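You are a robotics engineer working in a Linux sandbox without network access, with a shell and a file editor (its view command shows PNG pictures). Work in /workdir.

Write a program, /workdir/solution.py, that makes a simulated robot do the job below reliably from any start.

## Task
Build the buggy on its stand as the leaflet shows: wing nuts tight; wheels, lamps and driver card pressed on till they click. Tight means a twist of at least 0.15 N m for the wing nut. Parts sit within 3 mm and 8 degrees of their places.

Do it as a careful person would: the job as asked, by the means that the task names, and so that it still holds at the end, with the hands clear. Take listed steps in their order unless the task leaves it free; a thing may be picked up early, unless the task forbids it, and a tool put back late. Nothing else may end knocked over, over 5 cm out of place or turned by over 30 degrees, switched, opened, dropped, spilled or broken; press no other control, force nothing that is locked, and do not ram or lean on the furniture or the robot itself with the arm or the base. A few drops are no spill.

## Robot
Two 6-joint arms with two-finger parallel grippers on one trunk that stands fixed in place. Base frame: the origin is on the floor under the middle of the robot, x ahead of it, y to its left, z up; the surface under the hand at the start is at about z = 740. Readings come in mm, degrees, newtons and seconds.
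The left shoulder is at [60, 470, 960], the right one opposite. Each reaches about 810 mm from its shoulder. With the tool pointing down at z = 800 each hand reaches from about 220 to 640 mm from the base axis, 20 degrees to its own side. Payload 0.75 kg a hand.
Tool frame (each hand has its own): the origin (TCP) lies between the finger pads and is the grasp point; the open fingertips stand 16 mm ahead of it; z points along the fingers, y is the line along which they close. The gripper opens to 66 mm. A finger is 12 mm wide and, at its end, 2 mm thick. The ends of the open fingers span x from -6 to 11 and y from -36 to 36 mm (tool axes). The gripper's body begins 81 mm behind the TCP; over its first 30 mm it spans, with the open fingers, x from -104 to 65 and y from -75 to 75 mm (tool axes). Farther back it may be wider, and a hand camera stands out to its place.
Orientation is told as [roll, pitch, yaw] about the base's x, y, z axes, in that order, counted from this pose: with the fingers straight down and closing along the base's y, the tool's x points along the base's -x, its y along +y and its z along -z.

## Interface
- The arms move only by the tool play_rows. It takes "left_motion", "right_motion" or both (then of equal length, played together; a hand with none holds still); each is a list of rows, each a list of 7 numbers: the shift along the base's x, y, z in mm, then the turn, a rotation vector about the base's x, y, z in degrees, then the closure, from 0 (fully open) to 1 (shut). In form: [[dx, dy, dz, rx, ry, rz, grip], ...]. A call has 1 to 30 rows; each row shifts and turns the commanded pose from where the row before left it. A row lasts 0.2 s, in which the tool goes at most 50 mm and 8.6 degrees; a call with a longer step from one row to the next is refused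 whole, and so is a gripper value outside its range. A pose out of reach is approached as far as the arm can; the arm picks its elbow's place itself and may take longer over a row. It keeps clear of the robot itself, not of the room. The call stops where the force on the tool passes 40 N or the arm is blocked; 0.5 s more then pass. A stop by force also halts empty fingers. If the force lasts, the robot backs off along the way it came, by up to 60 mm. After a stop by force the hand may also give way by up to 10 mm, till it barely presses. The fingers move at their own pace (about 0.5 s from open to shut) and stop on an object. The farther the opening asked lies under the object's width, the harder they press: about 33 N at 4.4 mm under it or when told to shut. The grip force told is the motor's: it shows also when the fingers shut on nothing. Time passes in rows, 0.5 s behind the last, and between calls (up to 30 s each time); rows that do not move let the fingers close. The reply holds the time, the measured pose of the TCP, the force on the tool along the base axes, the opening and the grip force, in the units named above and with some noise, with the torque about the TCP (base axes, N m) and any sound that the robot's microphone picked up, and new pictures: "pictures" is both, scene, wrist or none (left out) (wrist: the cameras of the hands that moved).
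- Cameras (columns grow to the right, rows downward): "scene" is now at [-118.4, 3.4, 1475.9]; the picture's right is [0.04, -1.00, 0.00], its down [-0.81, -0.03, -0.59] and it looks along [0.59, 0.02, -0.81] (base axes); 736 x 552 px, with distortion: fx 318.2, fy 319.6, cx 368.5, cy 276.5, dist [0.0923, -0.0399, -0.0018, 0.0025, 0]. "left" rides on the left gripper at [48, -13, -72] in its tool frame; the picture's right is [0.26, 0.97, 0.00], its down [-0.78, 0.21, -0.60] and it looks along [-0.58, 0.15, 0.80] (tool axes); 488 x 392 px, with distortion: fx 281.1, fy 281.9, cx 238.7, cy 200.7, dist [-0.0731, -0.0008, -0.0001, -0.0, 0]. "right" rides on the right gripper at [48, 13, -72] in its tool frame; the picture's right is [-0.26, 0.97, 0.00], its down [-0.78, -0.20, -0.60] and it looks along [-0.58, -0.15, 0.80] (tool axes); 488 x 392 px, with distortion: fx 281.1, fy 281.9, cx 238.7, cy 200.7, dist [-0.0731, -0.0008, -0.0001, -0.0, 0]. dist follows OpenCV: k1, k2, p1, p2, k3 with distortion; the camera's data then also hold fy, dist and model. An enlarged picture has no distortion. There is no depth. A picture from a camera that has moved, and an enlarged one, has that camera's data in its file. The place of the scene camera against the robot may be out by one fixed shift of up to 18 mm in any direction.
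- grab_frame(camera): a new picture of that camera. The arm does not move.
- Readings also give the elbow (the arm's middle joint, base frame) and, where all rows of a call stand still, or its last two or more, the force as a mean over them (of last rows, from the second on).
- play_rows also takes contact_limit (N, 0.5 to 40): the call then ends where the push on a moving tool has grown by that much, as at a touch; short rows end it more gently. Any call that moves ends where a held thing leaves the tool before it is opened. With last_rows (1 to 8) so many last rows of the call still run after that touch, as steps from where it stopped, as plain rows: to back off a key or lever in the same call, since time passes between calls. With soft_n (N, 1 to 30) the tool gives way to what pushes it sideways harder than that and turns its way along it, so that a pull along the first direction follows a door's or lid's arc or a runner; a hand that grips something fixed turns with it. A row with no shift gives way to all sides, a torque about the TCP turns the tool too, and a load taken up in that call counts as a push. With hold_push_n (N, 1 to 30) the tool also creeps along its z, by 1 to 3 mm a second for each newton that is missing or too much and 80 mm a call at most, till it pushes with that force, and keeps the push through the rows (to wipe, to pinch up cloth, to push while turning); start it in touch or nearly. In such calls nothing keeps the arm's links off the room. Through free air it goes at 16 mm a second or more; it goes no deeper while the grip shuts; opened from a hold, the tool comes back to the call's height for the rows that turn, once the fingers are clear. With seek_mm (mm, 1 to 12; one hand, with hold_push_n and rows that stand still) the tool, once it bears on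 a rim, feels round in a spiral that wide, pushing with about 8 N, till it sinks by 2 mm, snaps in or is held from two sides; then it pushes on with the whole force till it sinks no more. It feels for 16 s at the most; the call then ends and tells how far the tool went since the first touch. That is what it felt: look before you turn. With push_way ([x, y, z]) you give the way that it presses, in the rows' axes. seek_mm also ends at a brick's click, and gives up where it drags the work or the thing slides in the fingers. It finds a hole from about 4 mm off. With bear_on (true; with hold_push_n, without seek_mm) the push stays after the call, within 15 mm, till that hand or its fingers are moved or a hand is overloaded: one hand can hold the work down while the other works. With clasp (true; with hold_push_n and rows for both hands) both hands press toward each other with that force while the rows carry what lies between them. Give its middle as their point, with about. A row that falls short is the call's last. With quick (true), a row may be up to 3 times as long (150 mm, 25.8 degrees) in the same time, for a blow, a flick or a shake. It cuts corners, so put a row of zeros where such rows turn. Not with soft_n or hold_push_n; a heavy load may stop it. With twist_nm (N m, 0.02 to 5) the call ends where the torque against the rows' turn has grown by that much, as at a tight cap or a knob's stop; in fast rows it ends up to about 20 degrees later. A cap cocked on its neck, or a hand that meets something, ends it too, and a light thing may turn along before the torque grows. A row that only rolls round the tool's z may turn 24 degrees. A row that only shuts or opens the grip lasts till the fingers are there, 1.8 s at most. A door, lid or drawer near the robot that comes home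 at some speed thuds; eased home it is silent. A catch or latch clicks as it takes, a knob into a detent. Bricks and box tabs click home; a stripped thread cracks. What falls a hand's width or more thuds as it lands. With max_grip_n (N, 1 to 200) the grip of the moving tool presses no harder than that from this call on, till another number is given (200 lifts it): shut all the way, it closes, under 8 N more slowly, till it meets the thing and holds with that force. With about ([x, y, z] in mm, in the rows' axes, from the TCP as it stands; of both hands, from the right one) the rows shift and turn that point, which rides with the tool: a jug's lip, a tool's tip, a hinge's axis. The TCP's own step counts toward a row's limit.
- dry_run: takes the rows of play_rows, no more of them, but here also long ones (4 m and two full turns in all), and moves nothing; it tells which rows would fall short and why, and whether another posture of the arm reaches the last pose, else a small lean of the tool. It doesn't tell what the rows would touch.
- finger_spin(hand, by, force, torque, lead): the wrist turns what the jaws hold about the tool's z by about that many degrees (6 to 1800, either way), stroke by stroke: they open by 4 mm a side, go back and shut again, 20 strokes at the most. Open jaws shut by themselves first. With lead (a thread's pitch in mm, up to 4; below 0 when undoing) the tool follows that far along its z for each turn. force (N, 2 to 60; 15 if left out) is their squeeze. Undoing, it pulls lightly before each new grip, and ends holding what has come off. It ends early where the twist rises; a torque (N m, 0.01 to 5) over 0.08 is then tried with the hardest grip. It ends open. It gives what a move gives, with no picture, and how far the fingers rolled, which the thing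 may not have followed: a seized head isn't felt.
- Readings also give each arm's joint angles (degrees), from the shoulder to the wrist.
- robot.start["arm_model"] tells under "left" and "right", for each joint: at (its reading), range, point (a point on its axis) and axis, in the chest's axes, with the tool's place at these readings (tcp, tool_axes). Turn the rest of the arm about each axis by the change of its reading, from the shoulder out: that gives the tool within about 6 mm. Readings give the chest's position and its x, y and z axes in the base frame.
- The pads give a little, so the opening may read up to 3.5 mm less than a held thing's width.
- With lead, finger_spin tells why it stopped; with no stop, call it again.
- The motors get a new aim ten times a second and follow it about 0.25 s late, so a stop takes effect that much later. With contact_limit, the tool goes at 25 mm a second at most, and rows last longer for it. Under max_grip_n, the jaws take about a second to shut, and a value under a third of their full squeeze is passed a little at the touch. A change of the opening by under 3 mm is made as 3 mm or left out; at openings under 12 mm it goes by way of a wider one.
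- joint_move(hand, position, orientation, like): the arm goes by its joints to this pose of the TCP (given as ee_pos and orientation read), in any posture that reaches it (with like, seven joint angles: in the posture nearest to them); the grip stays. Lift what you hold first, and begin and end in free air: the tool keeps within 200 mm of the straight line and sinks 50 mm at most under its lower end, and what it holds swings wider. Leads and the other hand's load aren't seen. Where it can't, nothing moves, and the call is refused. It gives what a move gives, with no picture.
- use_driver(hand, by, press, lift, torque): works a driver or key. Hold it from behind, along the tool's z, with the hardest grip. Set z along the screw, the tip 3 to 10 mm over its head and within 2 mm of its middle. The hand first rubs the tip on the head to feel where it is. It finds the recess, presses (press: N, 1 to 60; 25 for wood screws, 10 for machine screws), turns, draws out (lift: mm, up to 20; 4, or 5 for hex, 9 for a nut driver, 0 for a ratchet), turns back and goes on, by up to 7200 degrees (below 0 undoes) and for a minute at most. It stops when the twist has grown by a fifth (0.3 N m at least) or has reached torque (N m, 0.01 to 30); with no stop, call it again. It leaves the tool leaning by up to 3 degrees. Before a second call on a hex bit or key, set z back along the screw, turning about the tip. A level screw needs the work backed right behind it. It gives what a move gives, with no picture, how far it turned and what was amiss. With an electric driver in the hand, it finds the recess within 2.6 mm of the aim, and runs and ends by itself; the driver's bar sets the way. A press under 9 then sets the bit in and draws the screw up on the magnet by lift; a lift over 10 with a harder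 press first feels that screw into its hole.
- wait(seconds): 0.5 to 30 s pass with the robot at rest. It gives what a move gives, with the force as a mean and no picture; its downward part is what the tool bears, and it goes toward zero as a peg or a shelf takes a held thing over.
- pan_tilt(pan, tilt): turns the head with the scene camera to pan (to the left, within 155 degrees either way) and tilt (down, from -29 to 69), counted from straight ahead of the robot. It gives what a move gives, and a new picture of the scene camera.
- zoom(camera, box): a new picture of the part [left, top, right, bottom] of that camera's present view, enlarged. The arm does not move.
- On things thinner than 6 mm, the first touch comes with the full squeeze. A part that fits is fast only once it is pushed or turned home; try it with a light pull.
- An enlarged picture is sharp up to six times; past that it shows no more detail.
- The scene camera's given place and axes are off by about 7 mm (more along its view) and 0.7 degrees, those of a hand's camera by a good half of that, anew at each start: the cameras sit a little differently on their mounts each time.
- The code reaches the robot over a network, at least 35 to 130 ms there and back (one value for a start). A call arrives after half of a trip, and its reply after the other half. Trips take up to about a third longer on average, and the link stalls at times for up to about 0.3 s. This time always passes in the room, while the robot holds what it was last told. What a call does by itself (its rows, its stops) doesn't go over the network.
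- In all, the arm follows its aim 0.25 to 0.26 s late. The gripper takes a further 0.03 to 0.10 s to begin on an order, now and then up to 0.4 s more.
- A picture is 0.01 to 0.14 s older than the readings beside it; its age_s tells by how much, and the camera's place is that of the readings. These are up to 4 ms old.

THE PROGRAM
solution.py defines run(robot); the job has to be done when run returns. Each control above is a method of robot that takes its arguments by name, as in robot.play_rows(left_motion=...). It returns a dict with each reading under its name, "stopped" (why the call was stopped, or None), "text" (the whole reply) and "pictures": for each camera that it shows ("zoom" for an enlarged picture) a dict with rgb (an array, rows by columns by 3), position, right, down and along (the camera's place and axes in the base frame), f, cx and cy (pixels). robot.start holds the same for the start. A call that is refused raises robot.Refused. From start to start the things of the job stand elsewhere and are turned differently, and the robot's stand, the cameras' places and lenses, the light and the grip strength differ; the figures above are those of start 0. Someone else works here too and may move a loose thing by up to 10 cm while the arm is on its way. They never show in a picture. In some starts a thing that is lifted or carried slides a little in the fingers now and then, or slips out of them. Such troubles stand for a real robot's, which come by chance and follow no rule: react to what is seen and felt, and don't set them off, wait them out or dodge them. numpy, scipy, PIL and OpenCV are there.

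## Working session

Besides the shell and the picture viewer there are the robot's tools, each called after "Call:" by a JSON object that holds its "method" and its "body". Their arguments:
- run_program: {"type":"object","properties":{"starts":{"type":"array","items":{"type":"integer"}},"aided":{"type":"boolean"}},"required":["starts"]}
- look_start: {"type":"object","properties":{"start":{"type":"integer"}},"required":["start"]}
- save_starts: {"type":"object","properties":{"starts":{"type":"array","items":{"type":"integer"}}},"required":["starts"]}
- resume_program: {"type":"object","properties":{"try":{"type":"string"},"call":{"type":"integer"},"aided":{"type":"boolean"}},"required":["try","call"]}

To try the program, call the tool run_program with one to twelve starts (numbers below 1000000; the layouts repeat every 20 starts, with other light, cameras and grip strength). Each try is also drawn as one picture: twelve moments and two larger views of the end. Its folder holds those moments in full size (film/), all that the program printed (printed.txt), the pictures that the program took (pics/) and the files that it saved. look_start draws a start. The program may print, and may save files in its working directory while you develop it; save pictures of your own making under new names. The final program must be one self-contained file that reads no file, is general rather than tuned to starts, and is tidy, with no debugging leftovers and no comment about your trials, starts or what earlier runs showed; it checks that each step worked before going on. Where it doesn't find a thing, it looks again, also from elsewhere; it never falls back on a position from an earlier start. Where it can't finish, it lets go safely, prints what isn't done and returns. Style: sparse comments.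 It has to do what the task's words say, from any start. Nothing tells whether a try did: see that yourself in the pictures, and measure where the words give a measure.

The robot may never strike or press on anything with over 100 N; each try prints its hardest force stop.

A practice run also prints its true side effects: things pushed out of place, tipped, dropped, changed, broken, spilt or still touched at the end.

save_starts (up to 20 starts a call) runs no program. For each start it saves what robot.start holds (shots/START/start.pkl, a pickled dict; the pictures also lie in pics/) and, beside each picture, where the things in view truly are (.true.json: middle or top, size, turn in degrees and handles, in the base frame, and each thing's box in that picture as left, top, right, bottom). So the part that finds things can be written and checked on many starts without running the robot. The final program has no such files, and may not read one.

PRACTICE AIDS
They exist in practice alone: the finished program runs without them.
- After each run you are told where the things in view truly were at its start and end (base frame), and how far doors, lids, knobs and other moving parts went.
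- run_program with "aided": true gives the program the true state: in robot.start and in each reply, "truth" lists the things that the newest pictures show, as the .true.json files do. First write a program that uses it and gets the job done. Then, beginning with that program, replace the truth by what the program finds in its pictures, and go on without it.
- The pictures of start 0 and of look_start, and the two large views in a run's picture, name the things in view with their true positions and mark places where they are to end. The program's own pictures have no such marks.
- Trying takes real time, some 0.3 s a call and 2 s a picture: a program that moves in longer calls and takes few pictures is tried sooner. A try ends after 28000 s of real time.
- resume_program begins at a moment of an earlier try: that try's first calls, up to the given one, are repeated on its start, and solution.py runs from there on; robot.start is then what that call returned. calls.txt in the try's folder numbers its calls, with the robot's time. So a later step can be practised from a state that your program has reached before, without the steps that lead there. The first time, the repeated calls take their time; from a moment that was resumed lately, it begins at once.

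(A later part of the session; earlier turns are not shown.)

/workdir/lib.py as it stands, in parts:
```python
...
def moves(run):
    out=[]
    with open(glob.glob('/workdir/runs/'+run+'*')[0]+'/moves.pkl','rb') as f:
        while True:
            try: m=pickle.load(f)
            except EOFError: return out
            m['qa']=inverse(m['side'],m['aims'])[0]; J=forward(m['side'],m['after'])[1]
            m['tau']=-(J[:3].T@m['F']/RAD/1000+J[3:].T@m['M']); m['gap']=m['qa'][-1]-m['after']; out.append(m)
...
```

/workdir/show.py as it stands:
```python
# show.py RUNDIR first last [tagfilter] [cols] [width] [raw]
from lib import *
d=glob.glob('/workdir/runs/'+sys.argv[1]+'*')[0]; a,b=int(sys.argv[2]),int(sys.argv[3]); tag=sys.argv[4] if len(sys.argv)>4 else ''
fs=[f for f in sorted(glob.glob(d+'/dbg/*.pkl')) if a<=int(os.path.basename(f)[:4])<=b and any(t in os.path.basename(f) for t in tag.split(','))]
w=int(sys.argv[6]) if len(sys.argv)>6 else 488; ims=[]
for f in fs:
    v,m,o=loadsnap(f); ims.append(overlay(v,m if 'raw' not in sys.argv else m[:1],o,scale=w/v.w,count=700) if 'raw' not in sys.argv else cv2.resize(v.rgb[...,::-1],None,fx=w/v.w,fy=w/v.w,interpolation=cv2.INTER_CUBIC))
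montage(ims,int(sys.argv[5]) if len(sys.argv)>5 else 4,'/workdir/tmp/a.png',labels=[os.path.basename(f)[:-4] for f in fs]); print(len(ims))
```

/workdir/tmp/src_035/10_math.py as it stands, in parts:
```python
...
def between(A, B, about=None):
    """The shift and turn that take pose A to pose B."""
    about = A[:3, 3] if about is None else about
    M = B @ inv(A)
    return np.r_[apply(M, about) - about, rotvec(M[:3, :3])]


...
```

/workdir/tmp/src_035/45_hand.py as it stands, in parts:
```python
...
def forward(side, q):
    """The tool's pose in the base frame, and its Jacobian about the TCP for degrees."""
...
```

```bash
cd /workdir && cat > t56.py <<'E'
from lib import *
ms=moves(sys.argv[1]); a,b=int(sys.argv[2]),int(sys.argv[3])
for m in ms:
    if a<=m['n']<=b:
        d=between(forward(m['side'],m['before'])[0],forward(m['side'],m['after'])[0])
        print(m['n'],len(m['aims'])-1,'q',m['after'].round(1),'dq',(m['after']-m['before']).round(1),'daim',(m['qa'][-1]-m['qa'][0]).round(1),'gap',m['gap'].round(1),'dp',d[:3].round(1),'F',m['F'].round(0))
E
./r t56.py 035_start29 216 256; cat tmp/src_034/82_screw.py
```

```text
217 5 q [48.9 61.9 34.  -3.5 74.1 50.3] dq [-0.   1.6  0.9  0.1 -2.   0.1] daim [-0.6  1.1  2.3  0.4 -2.3  0.4] gap [-0.5 -0.8  0.2  0.5 -0.6 -0.2] dp [ -0.3  -0.1 -21.4] F [ 1. -2.  4.]
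218 1 q [48.9 61.7 35.2 -3.5 73.2 50.4] dq [ 0.  -0.2  1.2  0.1 -0.8  0.1] daim [0. 0. 0. 0. 0. 0.] gap [-0.5 -0.6 -1.   0.5  0.2 -0.2] dp [-1.3  1.  -4.5] F [ 4. -6.  1.]
219 10 q [  48.5   61.9   34.8   -2.8   73.3 -158.4] dq [  -0.4    0.2   -0.4    0.7    0.1 -208.8] daim [   0.     0.    -0.    -0.     0.  -209.2] gap [-0.1 -0.8 -0.6 -0.2  0.1 -0.6] dp [2.1 0.6 0.1] F [ 0. -0.  1.]
220 1 q [  48.5   61.9   35.5   -2.8   72.7 -159. ] dq [ 0.  -0.1  0.7 -0.  -0.6 -0.5] daim [0. 0. 0. 0. 0. 0.] gap [-0.1 -0.7 -1.3 -0.2  0.7 -0.1] dp [-0.5  0.3 -2.7] F [ 3. -5.  1.]
221 11 q [48.  61.6 35.5 -3.2 73.3 60.9] dq [ -0.5  -0.3   0.   -0.5   0.6 219.9] daim [  0.   -0.    0.    0.   -0.  220.5] gap [ 0.4 -0.4 -1.3  0.2  0.2  0.5] dp [4.5 5.9 2.5] F [-8.  8.  0.]
223 1 q [48.4 62.  34.7 -3.5 73.6 43. ] dq [  0.4   0.4  -0.7  -0.2   0.3 -17.9] daim [ -0.    0.    0.    0.    0.  -19.3] gap [-0.  -0.8 -0.5  0.5 -0.1 -0.9] dp [-2.4 -3.4 -0.3] F [-2.  2.  1.]
224 1 q [48.4 61.3 36.2 -3.5 72.4 43.3] dq [ 0.  -0.7  1.5 -0.1 -1.2  0.3] daim [ 0.4 -2.   1.5 -0.4 -1.1  1.3] gap [ 0.3 -2.2 -0.5  0.1 -0.1  0.1] dp [-0.1  0.2  0. ] F [ 16. -18.  -2.]
225 1 q [48.6 61.2 36.  -3.6 72.7 43.3] dq [ 0.2 -0.1 -0.2 -0.1  0.2 -0.1] daim [ 0.2 -0.2 -0.7 -0.1  0.3 -0.5] gap [ 0.3 -2.3 -1.   0.1 -0.1 -0.3] dp [-1.3 -1.3  1.6] F [ 0.  0. -4.]
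226 1 q [48.7 61.2 35.9 -3.6 72.8 43.3] dq [ 0.   0.  -0.1 -0.   0.1  0. ] daim [-0.1 -0.2  0.4  0.3 -0.2 -0. ] gap [ 0.2 -2.5 -0.5  0.4 -0.4 -0.4] dp [-0.3 -0.4  0.4] F [ 1.  1. -5.]
227 1 q [48.7 61.2 35.9 -3.6 72.8 43.3] dq [ 0.  -0.1 -0.  -0.   0.1  0. ] daim [-0.  0.  0.  0.  0.  0.] gap [ 0.2 -2.5 -0.5  0.4 -0.4 -0.4] dp [-0.3 -0.2  0.6] F [-0.  1. -5.]
228 10 q [  48.8   60.2   36.7   -3.2   72.4 -158.7] dq [   0.1   -1.     0.8    0.4   -0.4 -202. ] daim [   0.     0.     0.    -0.     0.  -202.3] gap [ 0.1 -1.4 -1.3 -0.  -0.  -0.8] dp [-1.1 -2.1  6.9] F [ 0. -0. -2.]
229 1 q [  48.8   60.2   36.4   -3.3   72.6 -159.2] dq [ 0.   0.  -0.3 -0.   0.2 -0.5] daim [0. 0. 0. 0. 0. 0.] gap [ 0.1 -1.5 -1.   0.  -0.2 -0.3] dp [ 0.4 -0.3  1.4] F [-6.  7. -2.]
230 11 q [48.8 60.  36.3 -3.5 72.8 60.8] dq [  0.   -0.1  -0.1  -0.2   0.2 220. ] daim [ -0.   -0.    0.    0.   -0.  220.5] gap [ 0.1 -1.3 -1.   0.2 -0.4  0.3] dp [0.2 0.4 1.7] F [-4.  5. -0.]
232 3 q [48.9 62.  34.  -3.  73.9 60.8] dq [ 0.   1.9 -2.3  0.5  1.1  0.1] daim [ 0.2  2.8 -2.2  0.4  1.5 -0.5] gap [ 0.2 -0.4 -0.9  0.1 -0.  -0.3] dp [-0.8 -1.8 -8.3] F [-2.  3.  3.]
233 1 q [48.9 62.3 33.7 -3.4 73.8 60.8] dq [ 0.1  0.3 -0.3 -0.4 -0.2 -0.1] daim [ 0.   0.3 -0.8 -0.2 -0.3 -0.1] gap [ 0.2 -0.5 -1.3  0.2 -0.2 -0.3] dp [ 1.  -0.3 -1.8] F [-13.  15.   1.]
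234 1 q [48.9 62.3 33.6 -3.3 73.6 60.7] dq [ 0.   0.  -0.1  0.1 -0.1 -0. ] daim [-0.  0. -0.  0.  0.  0.] gap [ 0.2 -0.5 -1.3  0.1 -0.1 -0.3] dp [ 0.1 -0.8  0.3] F [-13.  15.   1.]
235 10 q [  48.9   63.    32.8   -3.    74.2 -158.5] dq [  -0.     0.7   -0.8    0.3    0.5 -219.3] daim [   0.     0.    -0.    -0.     0.  -219.7] gap [ 0.2 -1.2 -0.4 -0.2 -0.6 -0.7] dp [-0.7 -0.3 -2.9] F [-1. -0.  2.]
236 1 q [  48.9   63.    32.8   -2.8   73.8 -159. ] dq [-0.1  0.  -0.1  0.2 -0.3 -0.5] daim [ 0. -0.  0. -0.  0.  0.] gap [ 0.2 -1.2 -0.4 -0.3 -0.2 -0.2] dp [ 0.9 -1.   0.2] F [-6.  7. -0.]
237 11 q [48.9 62.7 32.9 -3.3 74.  60.6] dq [  0.1  -0.4   0.1  -0.5   0.2 219.6] daim [ -0.   -0.    0.    0.   -0.  220.4] gap [ 0.2 -0.9 -0.5  0.2 -0.4  0.5] dp [0.5 0.7 3.2] F [-10.  13.   2.]
239 2 q [ 49.   62.9  32.5  -3.3  74.3 101.5] dq [ 0.   0.2 -0.3  0.   0.3 40.8] daim [-0.   0.  -0.  -0.   0.  40.9] gap [ 0.1 -1.1 -0.2  0.2 -0.7  0.6] dp [-0.4 -0.  -0.5] F [-12.  14.   1.]
240 1 q [ 49.   62.7  32.9  -3.3  74.  101.7] dq [-0.  -0.2  0.3  0.  -0.4  0.2] daim [-0.  0.  0.  0.  0.  0.] gap [ 0.1 -0.9 -0.5  0.2 -0.4  0.4] dp [ 0.2 -0.3  0.3] F [-2.  4.  2.]
241 12 q [  50.2   62.5   34.    -2.5   74.3 -158. ] dq [   1.3   -0.2    1.1    0.8    0.3 -259.7] daim [   0.     0.    -0.    -0.     0.  -260.7] gap [-1.1 -0.7 -1.6 -0.7 -0.7 -0.6] dp [-15.8  -7.2  -4.3] F [-2. -1.  3.]
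242 1 q [  50.6   62.6   33.8   -2.1   74.3 -158.4] dq [ 0.3  0.1 -0.2  0.3 -0.  -0.4] daim [-0.  0.  0.  0.  0.  0.] gap [-1.5 -0.8 -1.4 -1.  -0.7 -0.1] dp [-3.4 -3.7 -0. ] F [-19.  17.  -0.]
243 11 q [49.2 62.5 33.  -3.3 74.  62. ] dq [ -1.4  -0.   -0.8  -1.2  -0.3 220.5] daim [  0.    0.    0.    0.   -0.  221.2] gap [-0.1 -0.8 -0.6  0.2 -0.4  0.6] dp [16.9  9.2  5.1] F [-11.  14.   0.]
245 4 q [ 49.2  62.6  33.1  -3.   74.  137. ] dq [ 0.   0.   0.1  0.3 -0.  74.9] daim [ 0.  0. -0. -0.  0. 75.] gap [-0.1 -0.8 -0.7 -0.1 -0.4  0.7] dp [-1.1 -0.6 -0.7] F [-12.  14.   0.]
246 1 q [ 48.7  61.6  35.1  -3.1  72.1 136.3] dq [-0.5 -0.9  2.  -0.1 -1.8 -0.6] daim [-0.7 -2.5  2.7 -0.1 -2.  -1.5] gap [-0.3 -2.4 -0.  -0.2 -0.5 -0.2] dp [4.8 3.3 0. ] F [ 15. -18.  -2.]
247 1 q [ 48.7  61.   36.   -3.2  72.  136.2] dq [-0.1 -0.6  1.  -0.1 -0.1 -0.2] daim [0. 0. 0. 0. 0. 0.] gap [-0.3 -1.8 -1.  -0.1 -0.4 -0. ] dp [-0.6  2.3  0.8] F [-4.  3. -3.]
248 14 q [  48.7   60.5   36.5   -3.1   71.6 -158.8] dq [   0.1   -0.5    0.4    0.2   -0.5 -295. ] daim [   0.     0.    -0.     0.     0.  -295.4] gap [-0.3 -1.2 -1.4 -0.2  0.1 -0.4] dp [-0.1 -1.6  3.7] F [-9. 10. -2.]
249 1 q [  48.6   60.4   36.4   -3.    71.5 -159.3] dq [-0.1 -0.1 -0.1  0.  -0.1 -0.5] daim [0. 0. 0. 0. 0. 0.] gap [-0.2 -1.1 -1.3 -0.2  0.2  0.1] dp [ 1.  -0.   1.3] F [ 3. -4. -1.]
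250 11 q [48.7 60.4 36.6 -3.7 71.5 61.6] dq [  0.   -0.    0.2  -0.7   0.  220.9] daim [ -0.    0.    0.    0.   -0.  221.2] gap [-0.3 -1.1 -1.5  0.4  0.1  0.4] dp [ 0.9  1.8 -0.7] F [-6.  8. -2.]
252 2 q [48.6 64.2 29.9 -3.2 76.  61.6] dq [-0.   3.8 -6.7  0.5  4.5  0. ] daim [ 0.4  4.5 -6.3  0.1  4.4 -0.7] gap [ 0.1 -0.4 -1.2  0.   0.  -0.4] dp [ 0.3 -1.9 -5.5] F [-12.  13.   0.]
253 1 q [48.7 64.4 29.7 -3.3 76.4 61.6] dq [ 0.   0.2 -0.2 -0.1  0.4  0. ] daim [-0. -0.  0.  0.  0. -0.] gap [ 0.1 -0.6 -0.9  0.1 -0.3 -0.4] dp [-0.5  0.6 -1. ] F [-13.  14.   0.]
254 11 q [  49.8   64.3   30.8   -2.3   75.8 -159.2] dq [   1.2   -0.1    1.2    1.    -0.6 -220.8] daim [   0.    0.    0.   -0.    0. -221.] gap [-1.1 -0.5 -2.1 -0.9  0.3 -0.6] dp [-13.5  -8.9  -5.6] F [-4.  0.  1.]
255 1 q [  49.6   64.3   30.6   -2.6   75.7 -159.6] dq [-0.2 -0.  -0.3 -0.3 -0.1 -0.4] daim [ 0.  0. -0.  0.  0.  0.] gap [-0.9 -0.5 -1.8 -0.6  0.4 -0.2] dp [3.3 0.8 1.8] F [-7.  6.  1.]
256 11 q [48.5 64.7 29.1 -3.3 76.7 60.1] dq [ -1.1   0.4  -1.5  -0.7   1.  219.7] daim [ -0.   -0.    0.    0.   -0.  220.3] gap [ 0.2 -1.  -0.3  0.2 -0.6  0.5] dp [11.7  9.1  3.2] F [-14.  16.   1.]
# ---------------------------------------------------------------- wing nuts

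class Spanner:
    """Turns a wing nut with the fingers as an open fork, which leans no more than the arm's reach demands."""
    GAP, END, SLACK, SWING, TWIST, PITCH = 16.0, 160.0, 42.0, 25.0, 0.32, 0.75

    def __init__(self, cell, seat):
        self.cell, self.seat, self.nut, self.idle = cell, seat, seat.part, []
        for self.lean in range(55):
            for self.arm in cell.arms:
                towards = self.nut.T[:3, 3] - apply(inv(self.arm.board), vec(60, 470 * self.arm.side, 960))
                self.R = about_z(math.atan2(towards[1], towards[0]) / RAD) @ about_y(-self.lean) @ DOWN
                if inverse(self.arm.side, self.arm.board @ self.at(90, 0, self.SWING))[1] < 594:
                    return
        raise Trouble(f'the {seat.name} is out of reach')

    @property
    def height(self):
        return self.nut.T[2, 3] - (self.cell.chassis @ self.seat.T)[2, 3]

    @property
    def rolled(self):
        x = self.R.T @ self.arm.tool[:3, 0]
        return math.atan2(x[1], x[0]) / RAD

    @property
    def twist(self):
        """The wrist's torque, with its friction."""
        return float(-self.arm.moment @ self.arm.read[:3, 2])

    def at(self, roll, lift=0.0, swing=0.0):
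        R = about_z(-swing) @ self.R @ about_z(roll)
        up = max(np.clip(self.height, 0, 6) + 4, 1.5 + 10.3 * math.sin(self.lean * RAD))
        return pose((self.cell.chassis @ self.seat.T)[:3, 3] + Z * (up + lift) - R @ TIP, R)

    def wings(self, swing=0.0):
        """The least roll at which the fork lies along the wings."""
        u = (about_z(-swing) @ self.R).T @ self.nut.T[:3, 0]
        return (math.atan2(u[1], u[0]) / RAD + self.END) % 180 - self.END

    def measure(self):
        cell, arm, nut = self.cell, self.arm, self.nut
        view, fits = arm.look(), []
        stud = (follow_chassis(cell, arm, view) @ self.seat.T)[:2, 3]
        for turn in (0, 30, -30, 60, -60, 90):
            T = pose((*stud, nut.T[2, 3]), about_z(turn + math.atan2(nut.T[1, 0], nut.T[0, 0]) / RAD))
            fit = track([view], [(NUT.shape, T)], cell.things(nut) + arm.body(), T[:3, 3], spread((0.7, 0.7, 1.5), (1.5, 1.5, 12)), 300)
            fits.append((fit.quality, turn, fit.M @ T))
            if fit.quality > 0.62:
                break
        quality, turn, T = max(fits)
        dev.note('nut', (inv(cell.chassis) @ T)[:3, 3], 'turned', between(nut.T, T)[5], 'tilt', angle(T[:3, 2], Z), quality, len(fits))  #dev
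        dev.snap(view, [(NUT.shape, T)], cell.things(nut) + arm.body(), 'nut')  #dev
        if quality < 0.45:
            raise Trouble(f'the {self.seat.name} is not seen on its stud')
        # The turns that it has made tell its height better than one picture does.
        nut.T = pose((*T[:2, 3], nut.T[2, 3] + np.clip(0.3 * (T[2, 3] - nut.T[2, 3]), -0.4, 0.25)), T[:3, :3])

    def engage(self, roll, swing, lifts):
        if abs(roll - self.rolled) > 25:
            self.arm.roll(roll - self.rolled)
        self.arm.glide(*[self.at(roll, h, swing) for h in lifts], pace=6)

    def release(self, roll, swing, turned, loaded):
        """Lifts the fork off the nut, makes it ready for the next stroke and looks at the nut."""
        arm = self.arm
        if loaded:
            arm.grip(self.GAP + 5)
        arm.follow([arm.joints(self.at(roll - 7 * k, h, swing)) for k, h in enumerate((0, 1, 5, 11, 17), 1)], free=False)
        turned = max(0, turned - self.SLACK)
        self.nut.T = self.nut.T @ pose(-Z * self.PITCH * turned / 360, about_z(-turned))
        arm.closure = 1 - self.GAP / WIDE
        arm.sync()
        arm.roll(self.wings() - self.rolled)
        self.measure()

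    def stroke(self):
        """Runs the nut down as far as the wrist goes. Returns whether it has begun to bear."""
        arm, start, near = self.arm, self.wings(), self.height < 2.2
        self.engage(start, 0, (15, 5, 0))
        rolls = np.linspace(start, self.END, int((self.END - start) / (6 if near else 7.7)) + 2)[1:]
        path = [arm.joints(self.at(roll, (start - roll) / 150)) for roll in rolls]
        stopped = arm.follow(path, free=False, twist_nm=0.12)
        dev.note('rolled', start, self.rolled, 'off', between(self.at(self.rolled), arm.tool)[:3], 'w', arm.opening, 'twist', self.twist)  #dev
        if not stopped and not near:
            self.idle.append(self.twist)
        self.release(self.rolled, 0, self.rolled - start, stopped or arm.opening > self.GAP + 0.6)
        return bool(stopped)

    def clinch(self):
        """Swings the hand about the stud, bearing down so that the chassis keeps on its stand. Returns the twist."""
        arm, start = self.arm, self.wings(-self.SWING)
        roll = start + self.SLACK - 15
        self.engage(roll, -self.SWING, (15, 8))
        arm.settle(self.at(roll, 6, -self.SWING), Z)
        arm.creep(-Z * 4.5)
        idle = np.median(self.idle + [self.twist])
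        for swing in np.linspace(-self.SWING, self.SWING, 7)[1:]:
            arm.glide(self.at(roll, (-swing - self.SWING) / 12, swing), free=False)
            twist = self.twist - idle
            dev.note('swing', swing, 'twist', twist, 'idle', idle, 'off', between(self.at(roll, 0, swing), arm.tool), 'F', arm.force, 'w', arm.opening)  #dev
            if twist > self.TWIST:
                break
        self.release(roll, swing, roll - start + swing + self.SWING, True)
        return twist

    def tighten(self):
        arm, bearing = self.arm, False
        arm.closure = 1 - self.GAP / WIDE
        arm.travel(self.at(self.wings(), 22))
        self.measure()
        for _ in range(36):
            twist = self.clinch() if bearing else 0
            if twist > self.TWIST and self.height < 3:
                dev.note('TIGHT', twist, self.height)  #dev
                return
            bearing = 0.12 < twist <= self.TWIST or self.stroke()
        raise Trouble(f'the {self.seat.name} does not come tight')
```

```bash
cd /workdir/runs && awk '$1>=204 && $1<=632' 035_start31/log.txt | grep -E "rolled|TROUBLE|STOP|TIGHT|swing 25" | cut -c1-120 | sed 's/stopped in //; s/(left hand): the//'; echo; for s in 6 14 11 9; do echo == 034_$s; grep -E "rolled|TROUBLE.*nut|TIGHT|torque" 034_start$s/log.txt | cut -c1-90 | sed 's/stopped in //; s/(left hand): the//' | head -34; done
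```

```text
213 314s STOP row 7  torque grew by the amount asked; the commanded pose is now the measured 
215 316s rolled -41.63 76.97 off [-4.6 -1.6 -5.6] w 18.60 twist 0.06
234 337s swing 25.00 twist -0.03 idle 0.13 off [1.7 -0.6 -1.3 -0.3 -0.4 0.2] F [-15.8 11.7 1.5] w 15.90
247 354s rolled -78.46 159.43 off [-0.8 -0.6 0.3] w 15.90 twist 0.13
258 368s rolled -49.00 159.41 off [-1.3 0.4 -2.3] w 15.90 twist 0.10
265 378s rolled -55.02 159.30 off [0.3 3.6 2.9] w 16.20 twist 0.15
272 388s STOP row 7  torque grew by the amount asked; the commanded pose is now the measured 
274 390s rolled -58.93 71.93 off [-3.5 -1.6 -4.9] w 17.40 twist 0.02
291 410s swing 25.00 twist -0.02 idle 0.13 off [1.4 -0.8 -0.7 -0.2 -0.4 0.1] F [-17.8 12.9 1.2] w 16.50
303 424s rolled -94.60 159.45 off [0.2 0.4 2.5] w 15.90 twist 0.15
311 434s rolled -57.87 160.22 off [-0.2 -1.1 4.7] w 16.20 twist 0.10
319 446s STOP row 7  torque grew by the amount asked; the commanded pose is now the measured 
321 447s rolled -44.48 72.63 off [-3.4 0.2 -4.9] w 17.40 twist 0.03
335 464s swing 25.00 twist -0.04 idle 0.13 off [0.9 -0.0 -2.5 -0.1 -0.1 0.3] F [-16.1 11.2 2.0] w 15.90
346 478s rolled -111.07 159.75 off [-0.0 1.4 1.7] w 15.90 twist 0.08
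355 491s rolled -54.75 159.55 off [-0.5 2.7 1.3] w 15.90 twist 0.09
365 505s rolled -57.96 159.51 off [0.5 -3.2 7.7] w 15.90 twist 0.08
373 518s STOP row 8  torque grew by the amount asked; the commanded pose is now the measured 
375 520s rolled -85.86 -17.65 off [-5.0 -0.7 -3.9] w 16.50 twist 0.10
389 534s swing 25.00 twist -0.03 idle 0.13 off [-1.5 -1.0 -2.7 -0.0 -0.1 -0.3] F [-16.4 12.9 3.2] w 15.60
401 549s STOP row 12  torque grew by the amount asked; the commanded pose is now the measured
403 551s rolled -28.46 75.30 off [-4.1 -1.1 -3.9] w 17.10 twist 0.01
419 569s swing 25.00 twist -0.01 idle 0.13 off [0.8 -1.2 -0.1 -0.2 -0.3 0.2] F [-16.6 11.8 2.2] w 16.50
432 588s rolled -95.08 159.50 off [0.1 2.6 0.6] w 15.90 twist 0.16
443 604s STOP row 14  torque grew by the amount asked; the commanded pose is now the measured
445 605s rolled -60.40 62.60 off [-2.2 -3.1 1.4] w 15.90 twist 0.00
464 626s swing 25.00 twist 0.14 idle 0.13 off [-0.4 -1.2 -0.8 -0.1 -0.1 0.4] F [-16.9 11.1 3.5] w 16.50
488 650s TIGHT 0.44 0.45
540 742s rolled 13.83 159.33 off [-0.8 -0.0 -0.1] w 15.90 twist 0.15
546 751s rolled -59.47 159.23 off [1.3 0.9 -0.5] w 16.20 twist 0.09
555 765s rolled -60.30 159.25 off [2.5 2.0 0.1] w 16.50 twist 0.12
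565 777s rolled -60.88 159.33 off [0.9 2.7 -3.8] w 15.90 twist 0.09
573 788s rolled -56.67 159.73 off [0.7 2.2 1.6] w 16.20 twist 0.13
581 798s rolled -60.49 159.81 off [-0.5 -1.7 3.4] w 15.90 twist 0.09
590 809s rolled -55.71 159.19 off [-0.2 0.8 2.8] w 16.20 twist 0.09
595 819s rolled -62.12 159.59 off [0.1 -0.6 2.3] w 15.60 twist 0.07
602 831s rolled -50.82 159.89 off [0.5 1.1 2.9] w 15.90 twist 0.10
610 848s rolled -58.29 160.29 off [-1.0 -1.1 -0.5] w 15.90 twist 0.12
616 859s rolled -51.11 159.78 off [-1.1 2.0 2.1] w 16.20 twist 0.13
623 870s rolled -60.61 159.50 off [0.2 1.9 0.9] w 15.90 twist 0.14
628 885s rolled -63.93 158.89 off [2.6 4.0 3.5] w 15.60 twist 0.15
631 889s TROUBLE the front wing nut is not seen on its stud

== 034_6
306 431s rolled -35.91 159.72 off [-2.4 0.1 -2.4] w 16.30 twist 0.13
311 445s rolled -61.15 160.00 off [-2.6 -0.4 -1.4] w 16.10 twist 0.11
316 458s rolled -62.60 160.00 off [-2.2 -1.0 -0.6] w 16.10 twist 0.12
321 474s rolled -63.43 160.02 off [-2.1 -1.1 -3.2] w 16.10 twist 0.12
326 490s rolled -63.02 159.82 off [-2.2 -0.5 -3.8] w 16.10 twist 0.15
331 503s rolled -62.77 159.91 off [-1.0 -0.5 -4.0] w 16.10 twist 0.11
336 515s rolled -60.71 159.95 off [-2.7 -0.6 -4.7] w 16.10 twist 0.19
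341 528s rolled -62.68 159.96 off [-1.8 -1.1 -3.7] w 16.10 twist 0.13
347 544s rolled -61.92 159.90 off [-2.2 -0.4 -2.8] w 16.10 twist 0.12
353 563s rolled -62.79 160.01 off [-1.9 -1.2 -3.1] w 16.10 twist 0.12
359 578s rolled -61.97 160.19 off [-2.2 -1.0 -3.5] w 16.10 twist 0.16
365 598s rolled -62.40 160.16 off [-2.1 -0.9 -1.5] w 16.30 twist 0.17
370 613s STOP row 22  torque grew by the amount asked; the comm
370 613s key row 22 (left hand) the torque grew by the amount asked; the comman
370 613s rolled -63.51 60.53 off [0.4 -1.8 -0.4] w 15.60 twist -0.10
389 635s TIGHT 0.33 0.19
418 688s rolled -105.32 159.48 off [-1.2 -0.2 -1.6] w 16.10 twist 0.16
423 706s rolled -62.32 159.83 off [-1.1 -0.7 -1.8] w 16.10 twist 0.15
428 721s rolled -62.26 160.04 off [-1.3 -0.8 -1.2] w 16.10 twist 0.14
433 737s rolled -61.61 160.14 off [-1.1 -0.9 -1.0] w 16.10 twist 0.08
438 753s rolled -60.99 159.91 off [-1.1 -1.0 -1.9] w 16.10 twist 0.09
443 766s rolled -61.90 159.81 off [-1.2 -0.8 -1.3] w 16.10 twist 0.12
448 781s rolled -61.52 159.91 off [-1.3 -0.8 -2.2] w 16.10 twist 0.08
454 800s rolled -62.22 160.02 off [-0.7 -1.1 -2.3] w 16.10 twist 0.13
460 819s rolled -60.63 159.92 off [-0.3 -1.1 -3.3] w 15.80 twist 0.11
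466 837s rolled -59.21 159.64 off [-0.2 -1.1 -2.8] w 15.60 twist 0.17
472 855s rolled -59.40 159.89 off [-1.0 -1.0 -4.2] w 15.80 twist 0.15
478 873s rolled -60.57 159.51 off [-1.1 -1.0 -2.3] w 16.80 twist 0.29
484 884s STOP row 10  torque grew by the amount asked; the comm
484 884s key row 10 (left hand) the torque grew by the amount asked; the comman
484 884s rolled -64.96 -14.82 off [2.5 1.1 -2.0] w 16.30 twist -0.08
503 905s TIGHT 0.35 0.25
== 034_14
274 460s rolled -100.25 159.11 off [7.7 2.4 5.3] w 16.00 twist 0.23
279 478s rolled -65.90 159.41 off [5.6 3.5 5.3] w 16.00 twist 0.21
285 498s rolled -83.99 159.22 off [6.1 2.9 5.2] w 16.00 twist 0.17
291 518s rolled -80.99 159.47 off [6.1 2.5 5.0] w 16.00 twist 0.11
297 540s rolled -80.64 159.47 off [5.3 -0.2 6.2] w 16.00 twist 0.21
303 558s rolled -60.24 159.22 off [6.3 2.4 4.6] w 16.00 twist 0.19
310 581s rolled -90.66 159.18 off [6.3 3.1 4.3] w 16.00 twist 0.20
316 602s rolled -87.58 160.51 off [-8.2 -9.6 5.9] w 15.30 twist 0.10
322 616s rolled -5.33 159.53 off [5.6 2.5 4.1] w 15.70 twist 0.13
328 638s rolled -77.67 160.12 off [-6.0 -5.9 5.8] w 16.00 twist 0.17
335 662s rolled -115.01 159.53 off [5.7 1.2 4.2] w 16.00 twist 0.11
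341 677s rolled -65.99 160.39 off [-7.5 -6.1 4.5] w 15.80 twist 0.20
348 699s rolled -128.36 160.26 off [-6.0 -11.6 9.1] w 15.30 twist 0.12
354 713s STOP row 17  torque grew by the amount asked; the comm
354 713s key row 17 (left hand) the torque grew by the amount asked; the comman
354 713s rolled -21.31 68.56 off [-0.9 2.4 -3.5] w 17.60 twist 0.01
378 748s STOP row 24  torque grew by the amount asked; the comm
378 748s key row 24 (left hand) the torque grew by the amount asked; the comman
378 748s rolled -115.02 19.88 off [6.1 -0.4 6.2] w 15.80 twist -0.16
403 788s STOP row 5  torque grew by the amount asked; the comma
403 788s key row 5 (left hand) the torque grew by the amount asked; the command
403 788s rolled -122.05 73.68 off [-0.5 1.7 -5.2] w 19.50 twist 0.03
420 808s TROUBLE the rear wing nut is not seen on its stud
433 835s STOP row 8  torque grew by the amount asked; the comma
433 835s key row 8 (left hand) the torque grew by the amount asked; the command
433 835s rolled -157.14 -117.88 off [-1.3 0.5 -3.0] w 17.20 twist -0.12
475 882s STOP row 4  torque grew by the amount asked; the comma
475 882s key row 4 (left hand) the torque grew by the amount asked; the command
475 882s rolled -121.40 -102.26 off [-2.3 -1.0 -3.8] w 19.70 twist -0.06
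516 933s STOP row 21  torque grew by the amount asked; the comm
516 933s key row 21 (left hand) the torque grew by the amount asked; the comman
516 933s rolled -61.06 60.09 off [-0.8 3.4 -5.6] w 16.10 twist -0.05
540 965s STOP row 14  torque grew by the amount asked; the comm
540 965s key row 14 (left hand) the torque grew by the amount asked; the comman
== 034_11
220 307s rolled -40.24 159.35 off [1.6 0.3 2.3] w 16.00 twist 0.12
225 325s rolled -56.99 159.42 off [4.6 1.7 2.1] w 16.00 twist 0.16
230 337s rolled -61.85 159.87 off [-0.8 -0.5 -0.4] w 16.00 twist 0.07
235 349s rolled -53.85 159.81 off [1.1 -0.7 2.5] w 16.00 twist 0.14
240 362s rolled -56.73 159.75 off [0.9 -0.4 -0.4] w 16.00 twist 0.12
245 375s rolled -53.74 159.40 off [1.1 -0.4 2.6] w 16.00 twist 0.13
250 388s rolled -57.72 159.58 off [1.8 -1.0 2.4] w 16.40 twist 0.15
255 400s rolled -56.81 159.69 off [1.7 -0.4 2.4] w 16.00 twist 0.21
261 415s rolled -57.25 159.93 off [1.6 -0.7 2.5] w 16.00 twist 0.13
267 432s rolled -56.94 159.69 off [1.6 -0.8 2.2] w 16.00 twist 0.10
273 449s rolled -57.19 159.82 off [1.0 -0.6 2.1] w 16.00 twist 0.10
279 463s rolled -57.10 159.67 off [1.4 -0.7 2.2] w 16.40 twist 0.13
284 478s STOP row 23  torque grew by the amount asked; the comm
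284 478s key row 23 (left hand) the torque grew by the amount asked; the comman
284 478s rolled -57.76 71.61 off [1.0 -2.6 -1.2] w 18.30 twist -0.04
303 500s TIGHT 0.33 0.45
349 579s rolled 12.04 159.77 off [0.8 -0.0 -3.7] w 16.00 twist 0.12
354 591s rolled -53.46 160.04 off [-1.6 -0.5 -2.8] w 16.00 twist 0.09
359 603s rolled -60.48 160.21 off [-1.7 -0.7 -2.1] w 16.00 twist 0.10
364 619s rolled -61.36 160.03 off [-2.0 -0.8 -3.6] w 16.00 twist 0.16
369 632s rolled -62.06 160.20 off [-1.5 -1.1 -2.9] w 16.00 twist 0.11
374 644s rolled -62.07 160.21 off [-1.2 -0.7 -3.8] w 16.00 twist 0.11
380 663s rolled -61.03 160.11 off [-1.6 -0.9 -2.3] w 16.00 twist 0.08
386 680s rolled -61.96 159.82 off [-1.8 -0.9 -2.5] w 16.00 twist 0.06
392 694s rolled -62.82 160.21 off [-0.6 -0.9 -2.3] w 16.00 twist 0.09
398 709s rolled -60.00 160.18 off [-1.4 -0.8 -3.5] w 16.00 twist 0.12
404 723s rolled -61.19 160.31 off [-1.8 -0.8 -3.2] w 16.00 twist 0.15
410 738s rolled -61.84 160.21 off [-1.8 -1.0 -2.7] w 16.40 twist 0.10
416 757s rolled -62.85 159.39 off [-1.8 -1.0 -1.5] w 17.90 twist 0.52
422 767s STOP row 10  torque grew by the amount asked; the comm
422 767s key row 10 (left hand) the torque grew by the amount asked; the comman
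422 767s rolled -69.25 -21.47 off [2.1 1.2 -0.7] w 16.80 twist -0.01
439 787s TIGHT 0.38 -0.70
== 034_9
209 284s rolled -131.80 160.16 off [6.2 -5.7 3.8] w 15.60 twist 0.09
216 304s rolled -139.18 159.42 off [0.1 1.9 3.2] w 16.20 twist 0.03
240 337s rolled -19.12 159.37 off [-0.8 5.4 4.8] w 16.50 twist 0.15
245 353s rolled -63.58 159.44 off [-1.4 5.4 4.8] w 15.60 twist 0.14
250 370s rolled -60.97 159.65 off [-1.3 5.2 4.7] w 15.60 twist 0.12
255 388s rolled -61.40 159.55 off [-0.6 5.5 4.6] w 15.90 twist 0.10
260 406s rolled -63.30 159.25 off [-1.0 5.1 4.7] w 15.60 twist 0.23
266 424s rolled -62.76 159.70 off [-0.5 4.7 5.0] w 15.90 twist 0.13
272 443s rolled -59.12 159.44 off [-0.4 4.9 4.7] w 15.90 twist 0.13
278 457s rolled -58.15 159.47 off [-0.6 5.1 4.3] w 15.90 twist 0.11
284 475s rolled -60.02 159.29 off [-0.6 5.3 4.0] w 15.60 twist 0.12
290 494s rolled -61.83 159.38 off [-3.0 7.5 3.1] w 16.50 twist 0.14
296 506s STOP row 13 (right hand): the torque grew by the amount asked; the com
296 506s key row 13 (right hand) the torque grew by the amount asked; the comma
296 506s rolled -100.51 -32.77 off [-1.5 2.4 2.6] w 15.90 twist -0.06
317 530s STOP row 9 (right hand): the torque grew by the amount asked; the comm
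317 530s rolled -42.81 3.24 off [1.4 1.9 1.3] w 17.40 twist 0.02
337 550s TIGHT 0.38 -0.17
366 603s rolled -109.08 159.90 off [0.9 -0.3 -2.3] w 15.90 twist 0.09
371 615s rolled -55.26 159.91 off [-1.4 -0.7 -0.9] w 16.20 twist 0.10
376 627s rolled -62.30 159.87 off [0.4 -0.6 -1.3] w 16.20 twist 0.10
381 643s rolled -57.15 159.88 off [0.8 -0.8 -2.2] w 15.90 twist 0.13
386 655s rolled -58.20 159.96 off [0.1 -0.8 -3.3] w 15.90 twist 0.09
391 667s rolled -57.53 159.74 off [-0.2 -0.5 -3.0] w 15.90 twist 0.07
397 685s rolled -57.95 160.19 off [-0.7 -2.1 3.5] w 15.90 twist 0.11
403 701s rolled -53.33 160.09 off [-1.7 -1.3 0.2] w 15.90 twist 0.09
409 715s rolled -61.68 160.02 off [-0.7 -0.9 -2.5] w 16.20 twist 0.12
415 730s rolled -61.06 159.83 off [-1.2 -1.0 -2.5] w 16.20 twist 0.09
421 746s rolled -61.23 160.06 off [-1.6 -0.9 -2.1] w 16.20 twist 0.11
427 760s rolled -62.35 159.87 off [-1.4 -1.1 -2.2] w 17.10 twist 0.28
433 771s STOP row 9  torque grew by the amount asked; the comma
433 771s key row 9 (left hand) the torque grew by the amount asked; the command
433 771s rolled -66.12 -16.21 off [2.6 0.6 -2.3] w 15.90 twist -0.02
455 792s TIGHT 0.34 -0.11
```

```bash
cd /workdir/runs && awk '$1>=918 && $1<=1031' 035_start27/log.txt | grep -vE " (key|look|chassis) |glide|creep" | cut -c1-150; cd ..; ./r show.py 035_start27 925 972 held,ins,placed 4 480
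```

```text
922 1300s part battery [0.1 0.7 -0.0 0.3 0.0 0.9] 0.51 162.05 0
922 1300s part battery [0.1 0.9 -0.1 0.4 0.1 0.9] 0.52 161.74 0.03
924 1302s part battery [-0.1 -0.1 -0.0 0.0 0.0 0.4] 0.46 179.19 0
928 1305s pinch off [-0.0 0.7 -0.4 -0.1 -0.1 0.0]
929 1306s width 16.40 17.40
931 1308s load [-1.7 -0.2 1.6 -1.5 -0.8 -0.4] 0.50 156.08 2.37
931 1308s load [-1.6 -0.2 1.4 -1.2 -0.7 -0.3] 0.50 155.26 2.20
931 1308s load [-1.7 -0.2 1.7 -1.7 -0.9 -0.6] 0.50 158.39 2.48
934 1319s load [-0.3 -0.3 0.1 1.5 -0.1 1.1] 0.40 163.61 0.70
934 1319s load [-0.3 -0.0 -0.0 0.2 -0.1 -0.0] 0.42 155.05 0.28
934 1319s load [-0.2 -0.4 -0.1 2.7 -0.1 2.6] 0.49 167.10 1.22
934 1319s    seen aside [-4.0 -0.2 0.0] h [24.7 24.7] turn [0.1 3.4 -0.1] F [-10.6 -12.0 1.8]
936 1320s load [-0.3 -0.0 0.8 0.5 -3.1 -0.3] 0.52 150.95 1.81
936 1320s load [-0.1 0.4 -0.0 -2.6 -2.6 -2.6] 0.40 147.49 0.86
936 1320s load [-0.7 -0.1 3.4 0.5 9.7 -0.6] 0.59 126.72 4.66
936 1320s    seen aside [1.4 5.4 0.0] h [-1.1 3.1] turn [9.4 -0.7 1.3] F [-10.3 -12.4 2.9]
939 1324s    stroke aside [0.6 -0.7 0.0] h [-2.5 -2.7] turn [-0.3 -0.4 0.1] F [-12.8 -17.0 2.1]
940 1324s load [-0.1 -0.1 0.4 -0.1 -4.0 -0.4] 0.49 114.32 4.35
940 1324s load [1.3 0.3 -3.5 -3.2 -12.1 -1.6] 0.35 145.03 0.93
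940 1324s load [-0.0 -0.3 0.1 -0.7 -6.2 -0.1] 0.42 133.76 3.88
940 1324s    seen aside [-0.0 -3.5 0.0] h [-1.6 -3.6] turn [-4.3 -0.7 0.0] F [-12.8 -17.0 2.1]
942 1325s load [-0.5 -0.6 1.6 -1.3 2.8 1.3] 0.59 116.73 6.28
942 1325s load [1.4 0.4 -3.4 -3.2 -8.6 -1.8] 0.43 148.91 0.97
942 1325s load [-0.6 -0.8 1.9 -1.4 2.8 2.6] 0.55 120.12 6.63
942 1325s    seen aside [2.1 6.4 0.0] h [-5.5 -3.9] turn [3.7 -0.8 -1.8] F [11.0 14.5 -0.6]
944 1326s load [-0.0 -0.1 0.5 -0.3 -0.2 -0.7] 0.57 112.53 6.64
944 1326s load [2.2 0.9 -4.7 -2.1 -8.5 -3.2] 0.40 149.94 0.49
944 1326s load [-0.2 -0.1 0.8 -0.6 -0.3 -1.6] 0.58 111.38 6.99
944 1326s    seen aside [2.5 3.9 0.0] h [-5.6 -5.2] turn [0.9 -2.2 0.4] F [-12.2 -14.0 4.3]
946 1328s load [0.2 0.1 -0.5 0.2 0.0 0.5] 0.44 136.49 6.53
946 1328s load [2.5 1.0 -5.5 -1.6 -8.1 -1.5] 0.39 149.50 0.46
946 1328s load [0.3 0.1 -0.7 -0.0 0.1 0.5] 0.43 135.81 6.31
946 1328s    seen aside [2.1 3.9 0.0] h [-5.0 -4.6] turn [1.1 -0.4 -0.6] F [-13.0 -13.1 7.3]
949 1331s    stroke aside [-1.3 -1.0 0.0] h [-2.3 -2.4] turn [-0.3 0.2 0.2] F [-16.0 -17.2 0.7]
950 1331s load [-0.2 -0.2 0.2 0.1 -1.4 0.8] 0.34 126.07 6.69
950 1331s load [2.5 1.0 -5.9 -1.7 -10.3 -1.6] 0.30 136.20 0.90
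950 1331s load [0.0 -0.1 -0.4 0.1 -2.7 1.1] 0.33 124.73 5.98
950 1331s    seen aside [-1.6 -1.4 0.0] h [-1.8 -2.0] turn [-0.3 0.2 0.3] F [-16.0 -17.2 0.7]
952 1333s load [-0.3 -0.2 0.5 -0.4 -0.1 -0.1] 0.53 110.74 7.09
952 1333s load [2.3 0.9 -5.2 -1.7 -8.3 -1.7] 0.36 150.21 0.34
952 1333s load [-0.1 -0.2 0.0 0.4 0.1 1.6] 0.41 140.45 6.69
952 1333s    seen aside [2.7 3.2 0.0] h [-5.6 -5.2] turn [0.9 -0.9 -0.5] F [8.7 9.0 7.4]
954 1334s load [0.1 0.1 -0.2 0.5 0.1 0.6] 0.42 139.65 6.89
954 1334s load [2.6 1.0 -5.5 -1.3 -8.1 -1.6] 0.37 149.79 0.52
954 1334s load [0.1 0.1 -0.2 0.8 0.1 1.2] 0.42 136.82 6.89
954 1334s    seen aside [1.4 2.9 0.0] h [-5.3 -4.9] turn [0.9 0.6 -0.9] F [-2.1 -1.6 6.4]
956 1335s load [-0.0 -0.0 0.1 -0.6 0.1 -1.0] 0.57 111.55 6.99
956 1335s load [2.5 1.0 -5.5 -2.1 -8.2 -2.9] 0.37 151.15 0.35
956 1335s load [-0.2 -0.0 0.4 -0.8 0.0 -1.6] 0.56 109.59 7.27
956 1335s    seen aside [2.5 2.9 0.0] h [-5.6 -5.2] turn [1.0 -1.4 0.4] F [4.7 6.7 4.7]
959 1338s load [-0.3 -0.1 0.4 0.3 -0.1 0.6] 0.37 142.05 7.44
959 1338s load [2.5 1.1 -5.7 -1.6 -8.2 -1.6] 0.31 146.74 0.33
959 1338s load [-0.3 -0.1 0.5 0.4 -0.1 0.8] 0.37 140.62 7.54
959 1338s    seen aside [-1.7 -3.7 0.0] h [-5.6 -5.8] turn [-0.4 0.5 -0.2] F [8.3 9.9 0.6]
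960 1339s    stroke aside [0.5 -1.5 0.0] h [-0.8 -1.1] turn [-0.6 0.3 0.3] F [-15.7 -18.1 0.8]
962 1342s    stroke aside [1.5 -2.0 0.0] h [-2.2 -2.5] turn [-0.5 -0.1 0.0] F [-15.3 -17.8 1.3]
963 1342s load [-0.1 -0.1 0.0 0.3 -1.3 0.9] 0.38 125.82 6.97
963 1342s load [2.9 1.2 -6.6 -1.3 -10.8 -1.5] 0.33 143.27 1.20
963 1342s load [-0.2 -0.2 0.1 0.1 -1.3 1.2] 0.52 89.34 7.07
963 1342s    seen aside [0.5 -3.5 0.0] h [-2.0 -2.8] turn [-1.7 0.6 -0.9] F [-15.3 -17.8 1.3]
965 1343s load [1.1 0.3 -0.6 -0.3 5.0 0.2] 0.51 116.99 6.93
965 1343s load [2.9 1.3 -6.1 -1.3 -9.2 -2.9] 0.31 143.53 0.82
965 1343s load [1.4 0.5 -1.2 -0.8 6.0 0.3] 0.40 147.17 6.64
965 1343s    seen aside [3.5 4.6 0.0] h [-5.2 -2.8] turn [5.3 -0.5 -0.4] F [12.4 14.9 -0.6]
967 1344s load [0.4 0.2 -1.1 0.7 -0.5 0.4] 0.48 120.78 5.96
967 1344s load [1.5 0.9 -5.5 -0.9 -13.7 -2.6] 0.30 133.62 0.67
967 1344s load [0.6 0.3 -2.1 0.9 -4.2 0.9] 0.49 113.36 4.54
967 1344s    seen aside [-2.0 -6.1 0.0] h [-14.9 -17.0] turn [-4.6 1.5 -0.2] F [-11.4 -13.8 0.5]
967 1344s ENTERED battery 4
967 1344s CHECKPOINT entered real 2355
969 1347s CHECKPOINT in battery real 2360
970 1347s PLACED battery [0.5 -1.1 -4.5 3.0 1.7 -0.5] out [-5.2 -3.9] 0.46 105.09
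970 1347s CHECKPOINT DONE battery took 62 real 2361
970 1347s leg flag mast right 4.23 True lean 54.59 open 24 [-0.4 0.2 0.9]
973 1359s part flag mast [-1.8 1.3 0.2 0.7 1.5 -1.0] 0.83 88.58 0
975 1360s part flag mast [-0.4 -0.0 0.0 -0.3 0.2 -0.1] 0.78 127.94 0
979 1364s pinch off [-0.3 0.4 -0.0 0.2 0.1 -0.3]
980 1364s width 6.20 8
982 1366s load [0.2 -0.3 -0.6 2.6 0.7 -1.5] 0.69 106.34 1.17
985 1376s load [-0.7 0.1 0.3 0.4 -0.5 -1.0] 0.57 140.71 0.82
985 1376s load [-0.5 0.1 0.2 0.3 -0.3 -0.9] 0.57 141.29 0.66
985 1376s load [-0.9 0.1 0.4 0.4 -0.8 -1.1] 0.57 141.24 1.07
985 1376s    seen aside [-0.5 -0.4 0.0] h [22.8] turn [-0.8 -0.2 1.1] F [-13.4 -15.8 1.3]
987 1378s load [-0.1 0.0 -0.0 0.2 -0.1 -0.2] 0.58 140.30 0.78
987 1378s load [0.2 0.0 -0.2 0.1 0.2 0.0] 0.57 141.56 0.49
987 1378s load [-0.1 0.0 -0.0 0.2 -0.2 -0.2] 0.59 139.73 0.80
987 1378s    seen aside [2.0 -4.1 0.0] h [4.2] turn [-0.4 -0.1 0.3] F [-13.6 -15.6 2.3]
989 1380s    stroke aside [-0.2 0.5 0.0] h [-0.4] turn [-0.4 -0.2 0.3] F [-13.1 -15.9 3.5]
992 1383s    stroke aside [-0.3 1.5 0.0] h [0.5] turn [0.2 -0.0 -0.1] F [-10.1 -11.6 4.3]
995 1386s    stroke aside [-0.1 0.3 0.0] h [-1.0] turn [-0.0 -0.1 -0.1] F [-12.9 -16.7 3.8]
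997 1388s load [0.1 -0.1 -0.1 0.2 0.2 -0.0] 0.59 143.96 0.67
997 1388s    seen aside [-0.3 -2.0 0.0] h [3.0] turn [-0.0 -0.2 -0.2] F [-8.4 -9.4 2.6]
1001 1391s    stroke aside [1.1 1.5 0.0] h [0.1] turn [0.6 -0.4 0.1] F [-14.2 -15.6 4.7]
1003 1393s    stroke aside [0.5 0.4 0.0] h [-0.2] turn [0.2 -0.0 -0.2] F [-12.5 -15.2 2.5]
1006 1396s    stroke aside [0.4 0.6 0.0] h [-1.4] turn [-0.2 -0.3 0.0] F [-8.7 -10.3 3.2]
1007 1396s load [0.0 0.0 -0.1 0.1 -0.2 0.0] 0.60 145.53 0.68
1007 1396s    seen aside [0.1 0.4 0.0] h [-0.9] turn [-0.3 -0.1 -0.1] F [-8.7 -10.3 3.2]
1009 1398s load [-0.0 0.0 -0.0 -0.0 -0.1 -0.0] 0.61 146.26 0.70
1009 1398s    seen aside [-3.9 0.2 0.0] h [2.8] turn [-0.4 0.1 0.6] F [-11.6 -13.5 1.9]
1012 1400s    stroke aside [1.1 1.6 0.0] h [1.1] turn [0.1 -0.2 0.4] F [-4.5 -3.1 3.7]
1018 1406s    stroke aside [0.5 1.2 0.0] h [-0.3] turn [0.2 0.2 -0.2] F [-14.9 -14.3 4.7]
1020 1408s load [0.2 0.0 -0.2 0.2 0.3 0.1] 0.62 145.25 0.60
1020 1408s    seen aside [-2.9 1.8 0.0] h [4.2] turn [0.4 0.0 -0.0] F [-5.4 -6.0 1.3]
1024 1411s    stroke aside [0.0 1.6 0.0] h [-1.6] turn [0.7 -0.3 -0.1] F [-4.9 -5.1 2.4]
1025 1411s load [0.1 -0.0 -0.1 0.0 0.1 0.0] 0.62 144.89 0.59
1025 1411s    seen aside [0.5 1.5 0.0] h [-1.4] turn [0.8 -0.4 -0.2] F [-4.9 -5.1 2.4]
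1027 1413s load [-0.0 0.0 -0.0 -0.1 -0.1 -0.0] 0.61 145.11 0.59
1027 1413s    seen aside [0.5 0.6 0.0] h [-13.7] turn [0.1 -0.3 0.3] F [-11.7 -11.8 4.2]
1027 1413s ENTERED flag mast 9
1027 1413s CHECKPOINT entered real 2473
1029 1416s CHECKPOINT in flag mast real 2478
1030 1416s PLACED flag mast [0.3 0.3 1.2 0.5 0.1 -0.7] out [1.2] 0.72 109.58
1030 1416s CHECKPOINT DONE flag mast took 69 real 2479
1030 1416s slide [55.1 -7.2 0.0] left 0.78 lean 22.00 56 [-0.8 0.0 0.6]
16
```

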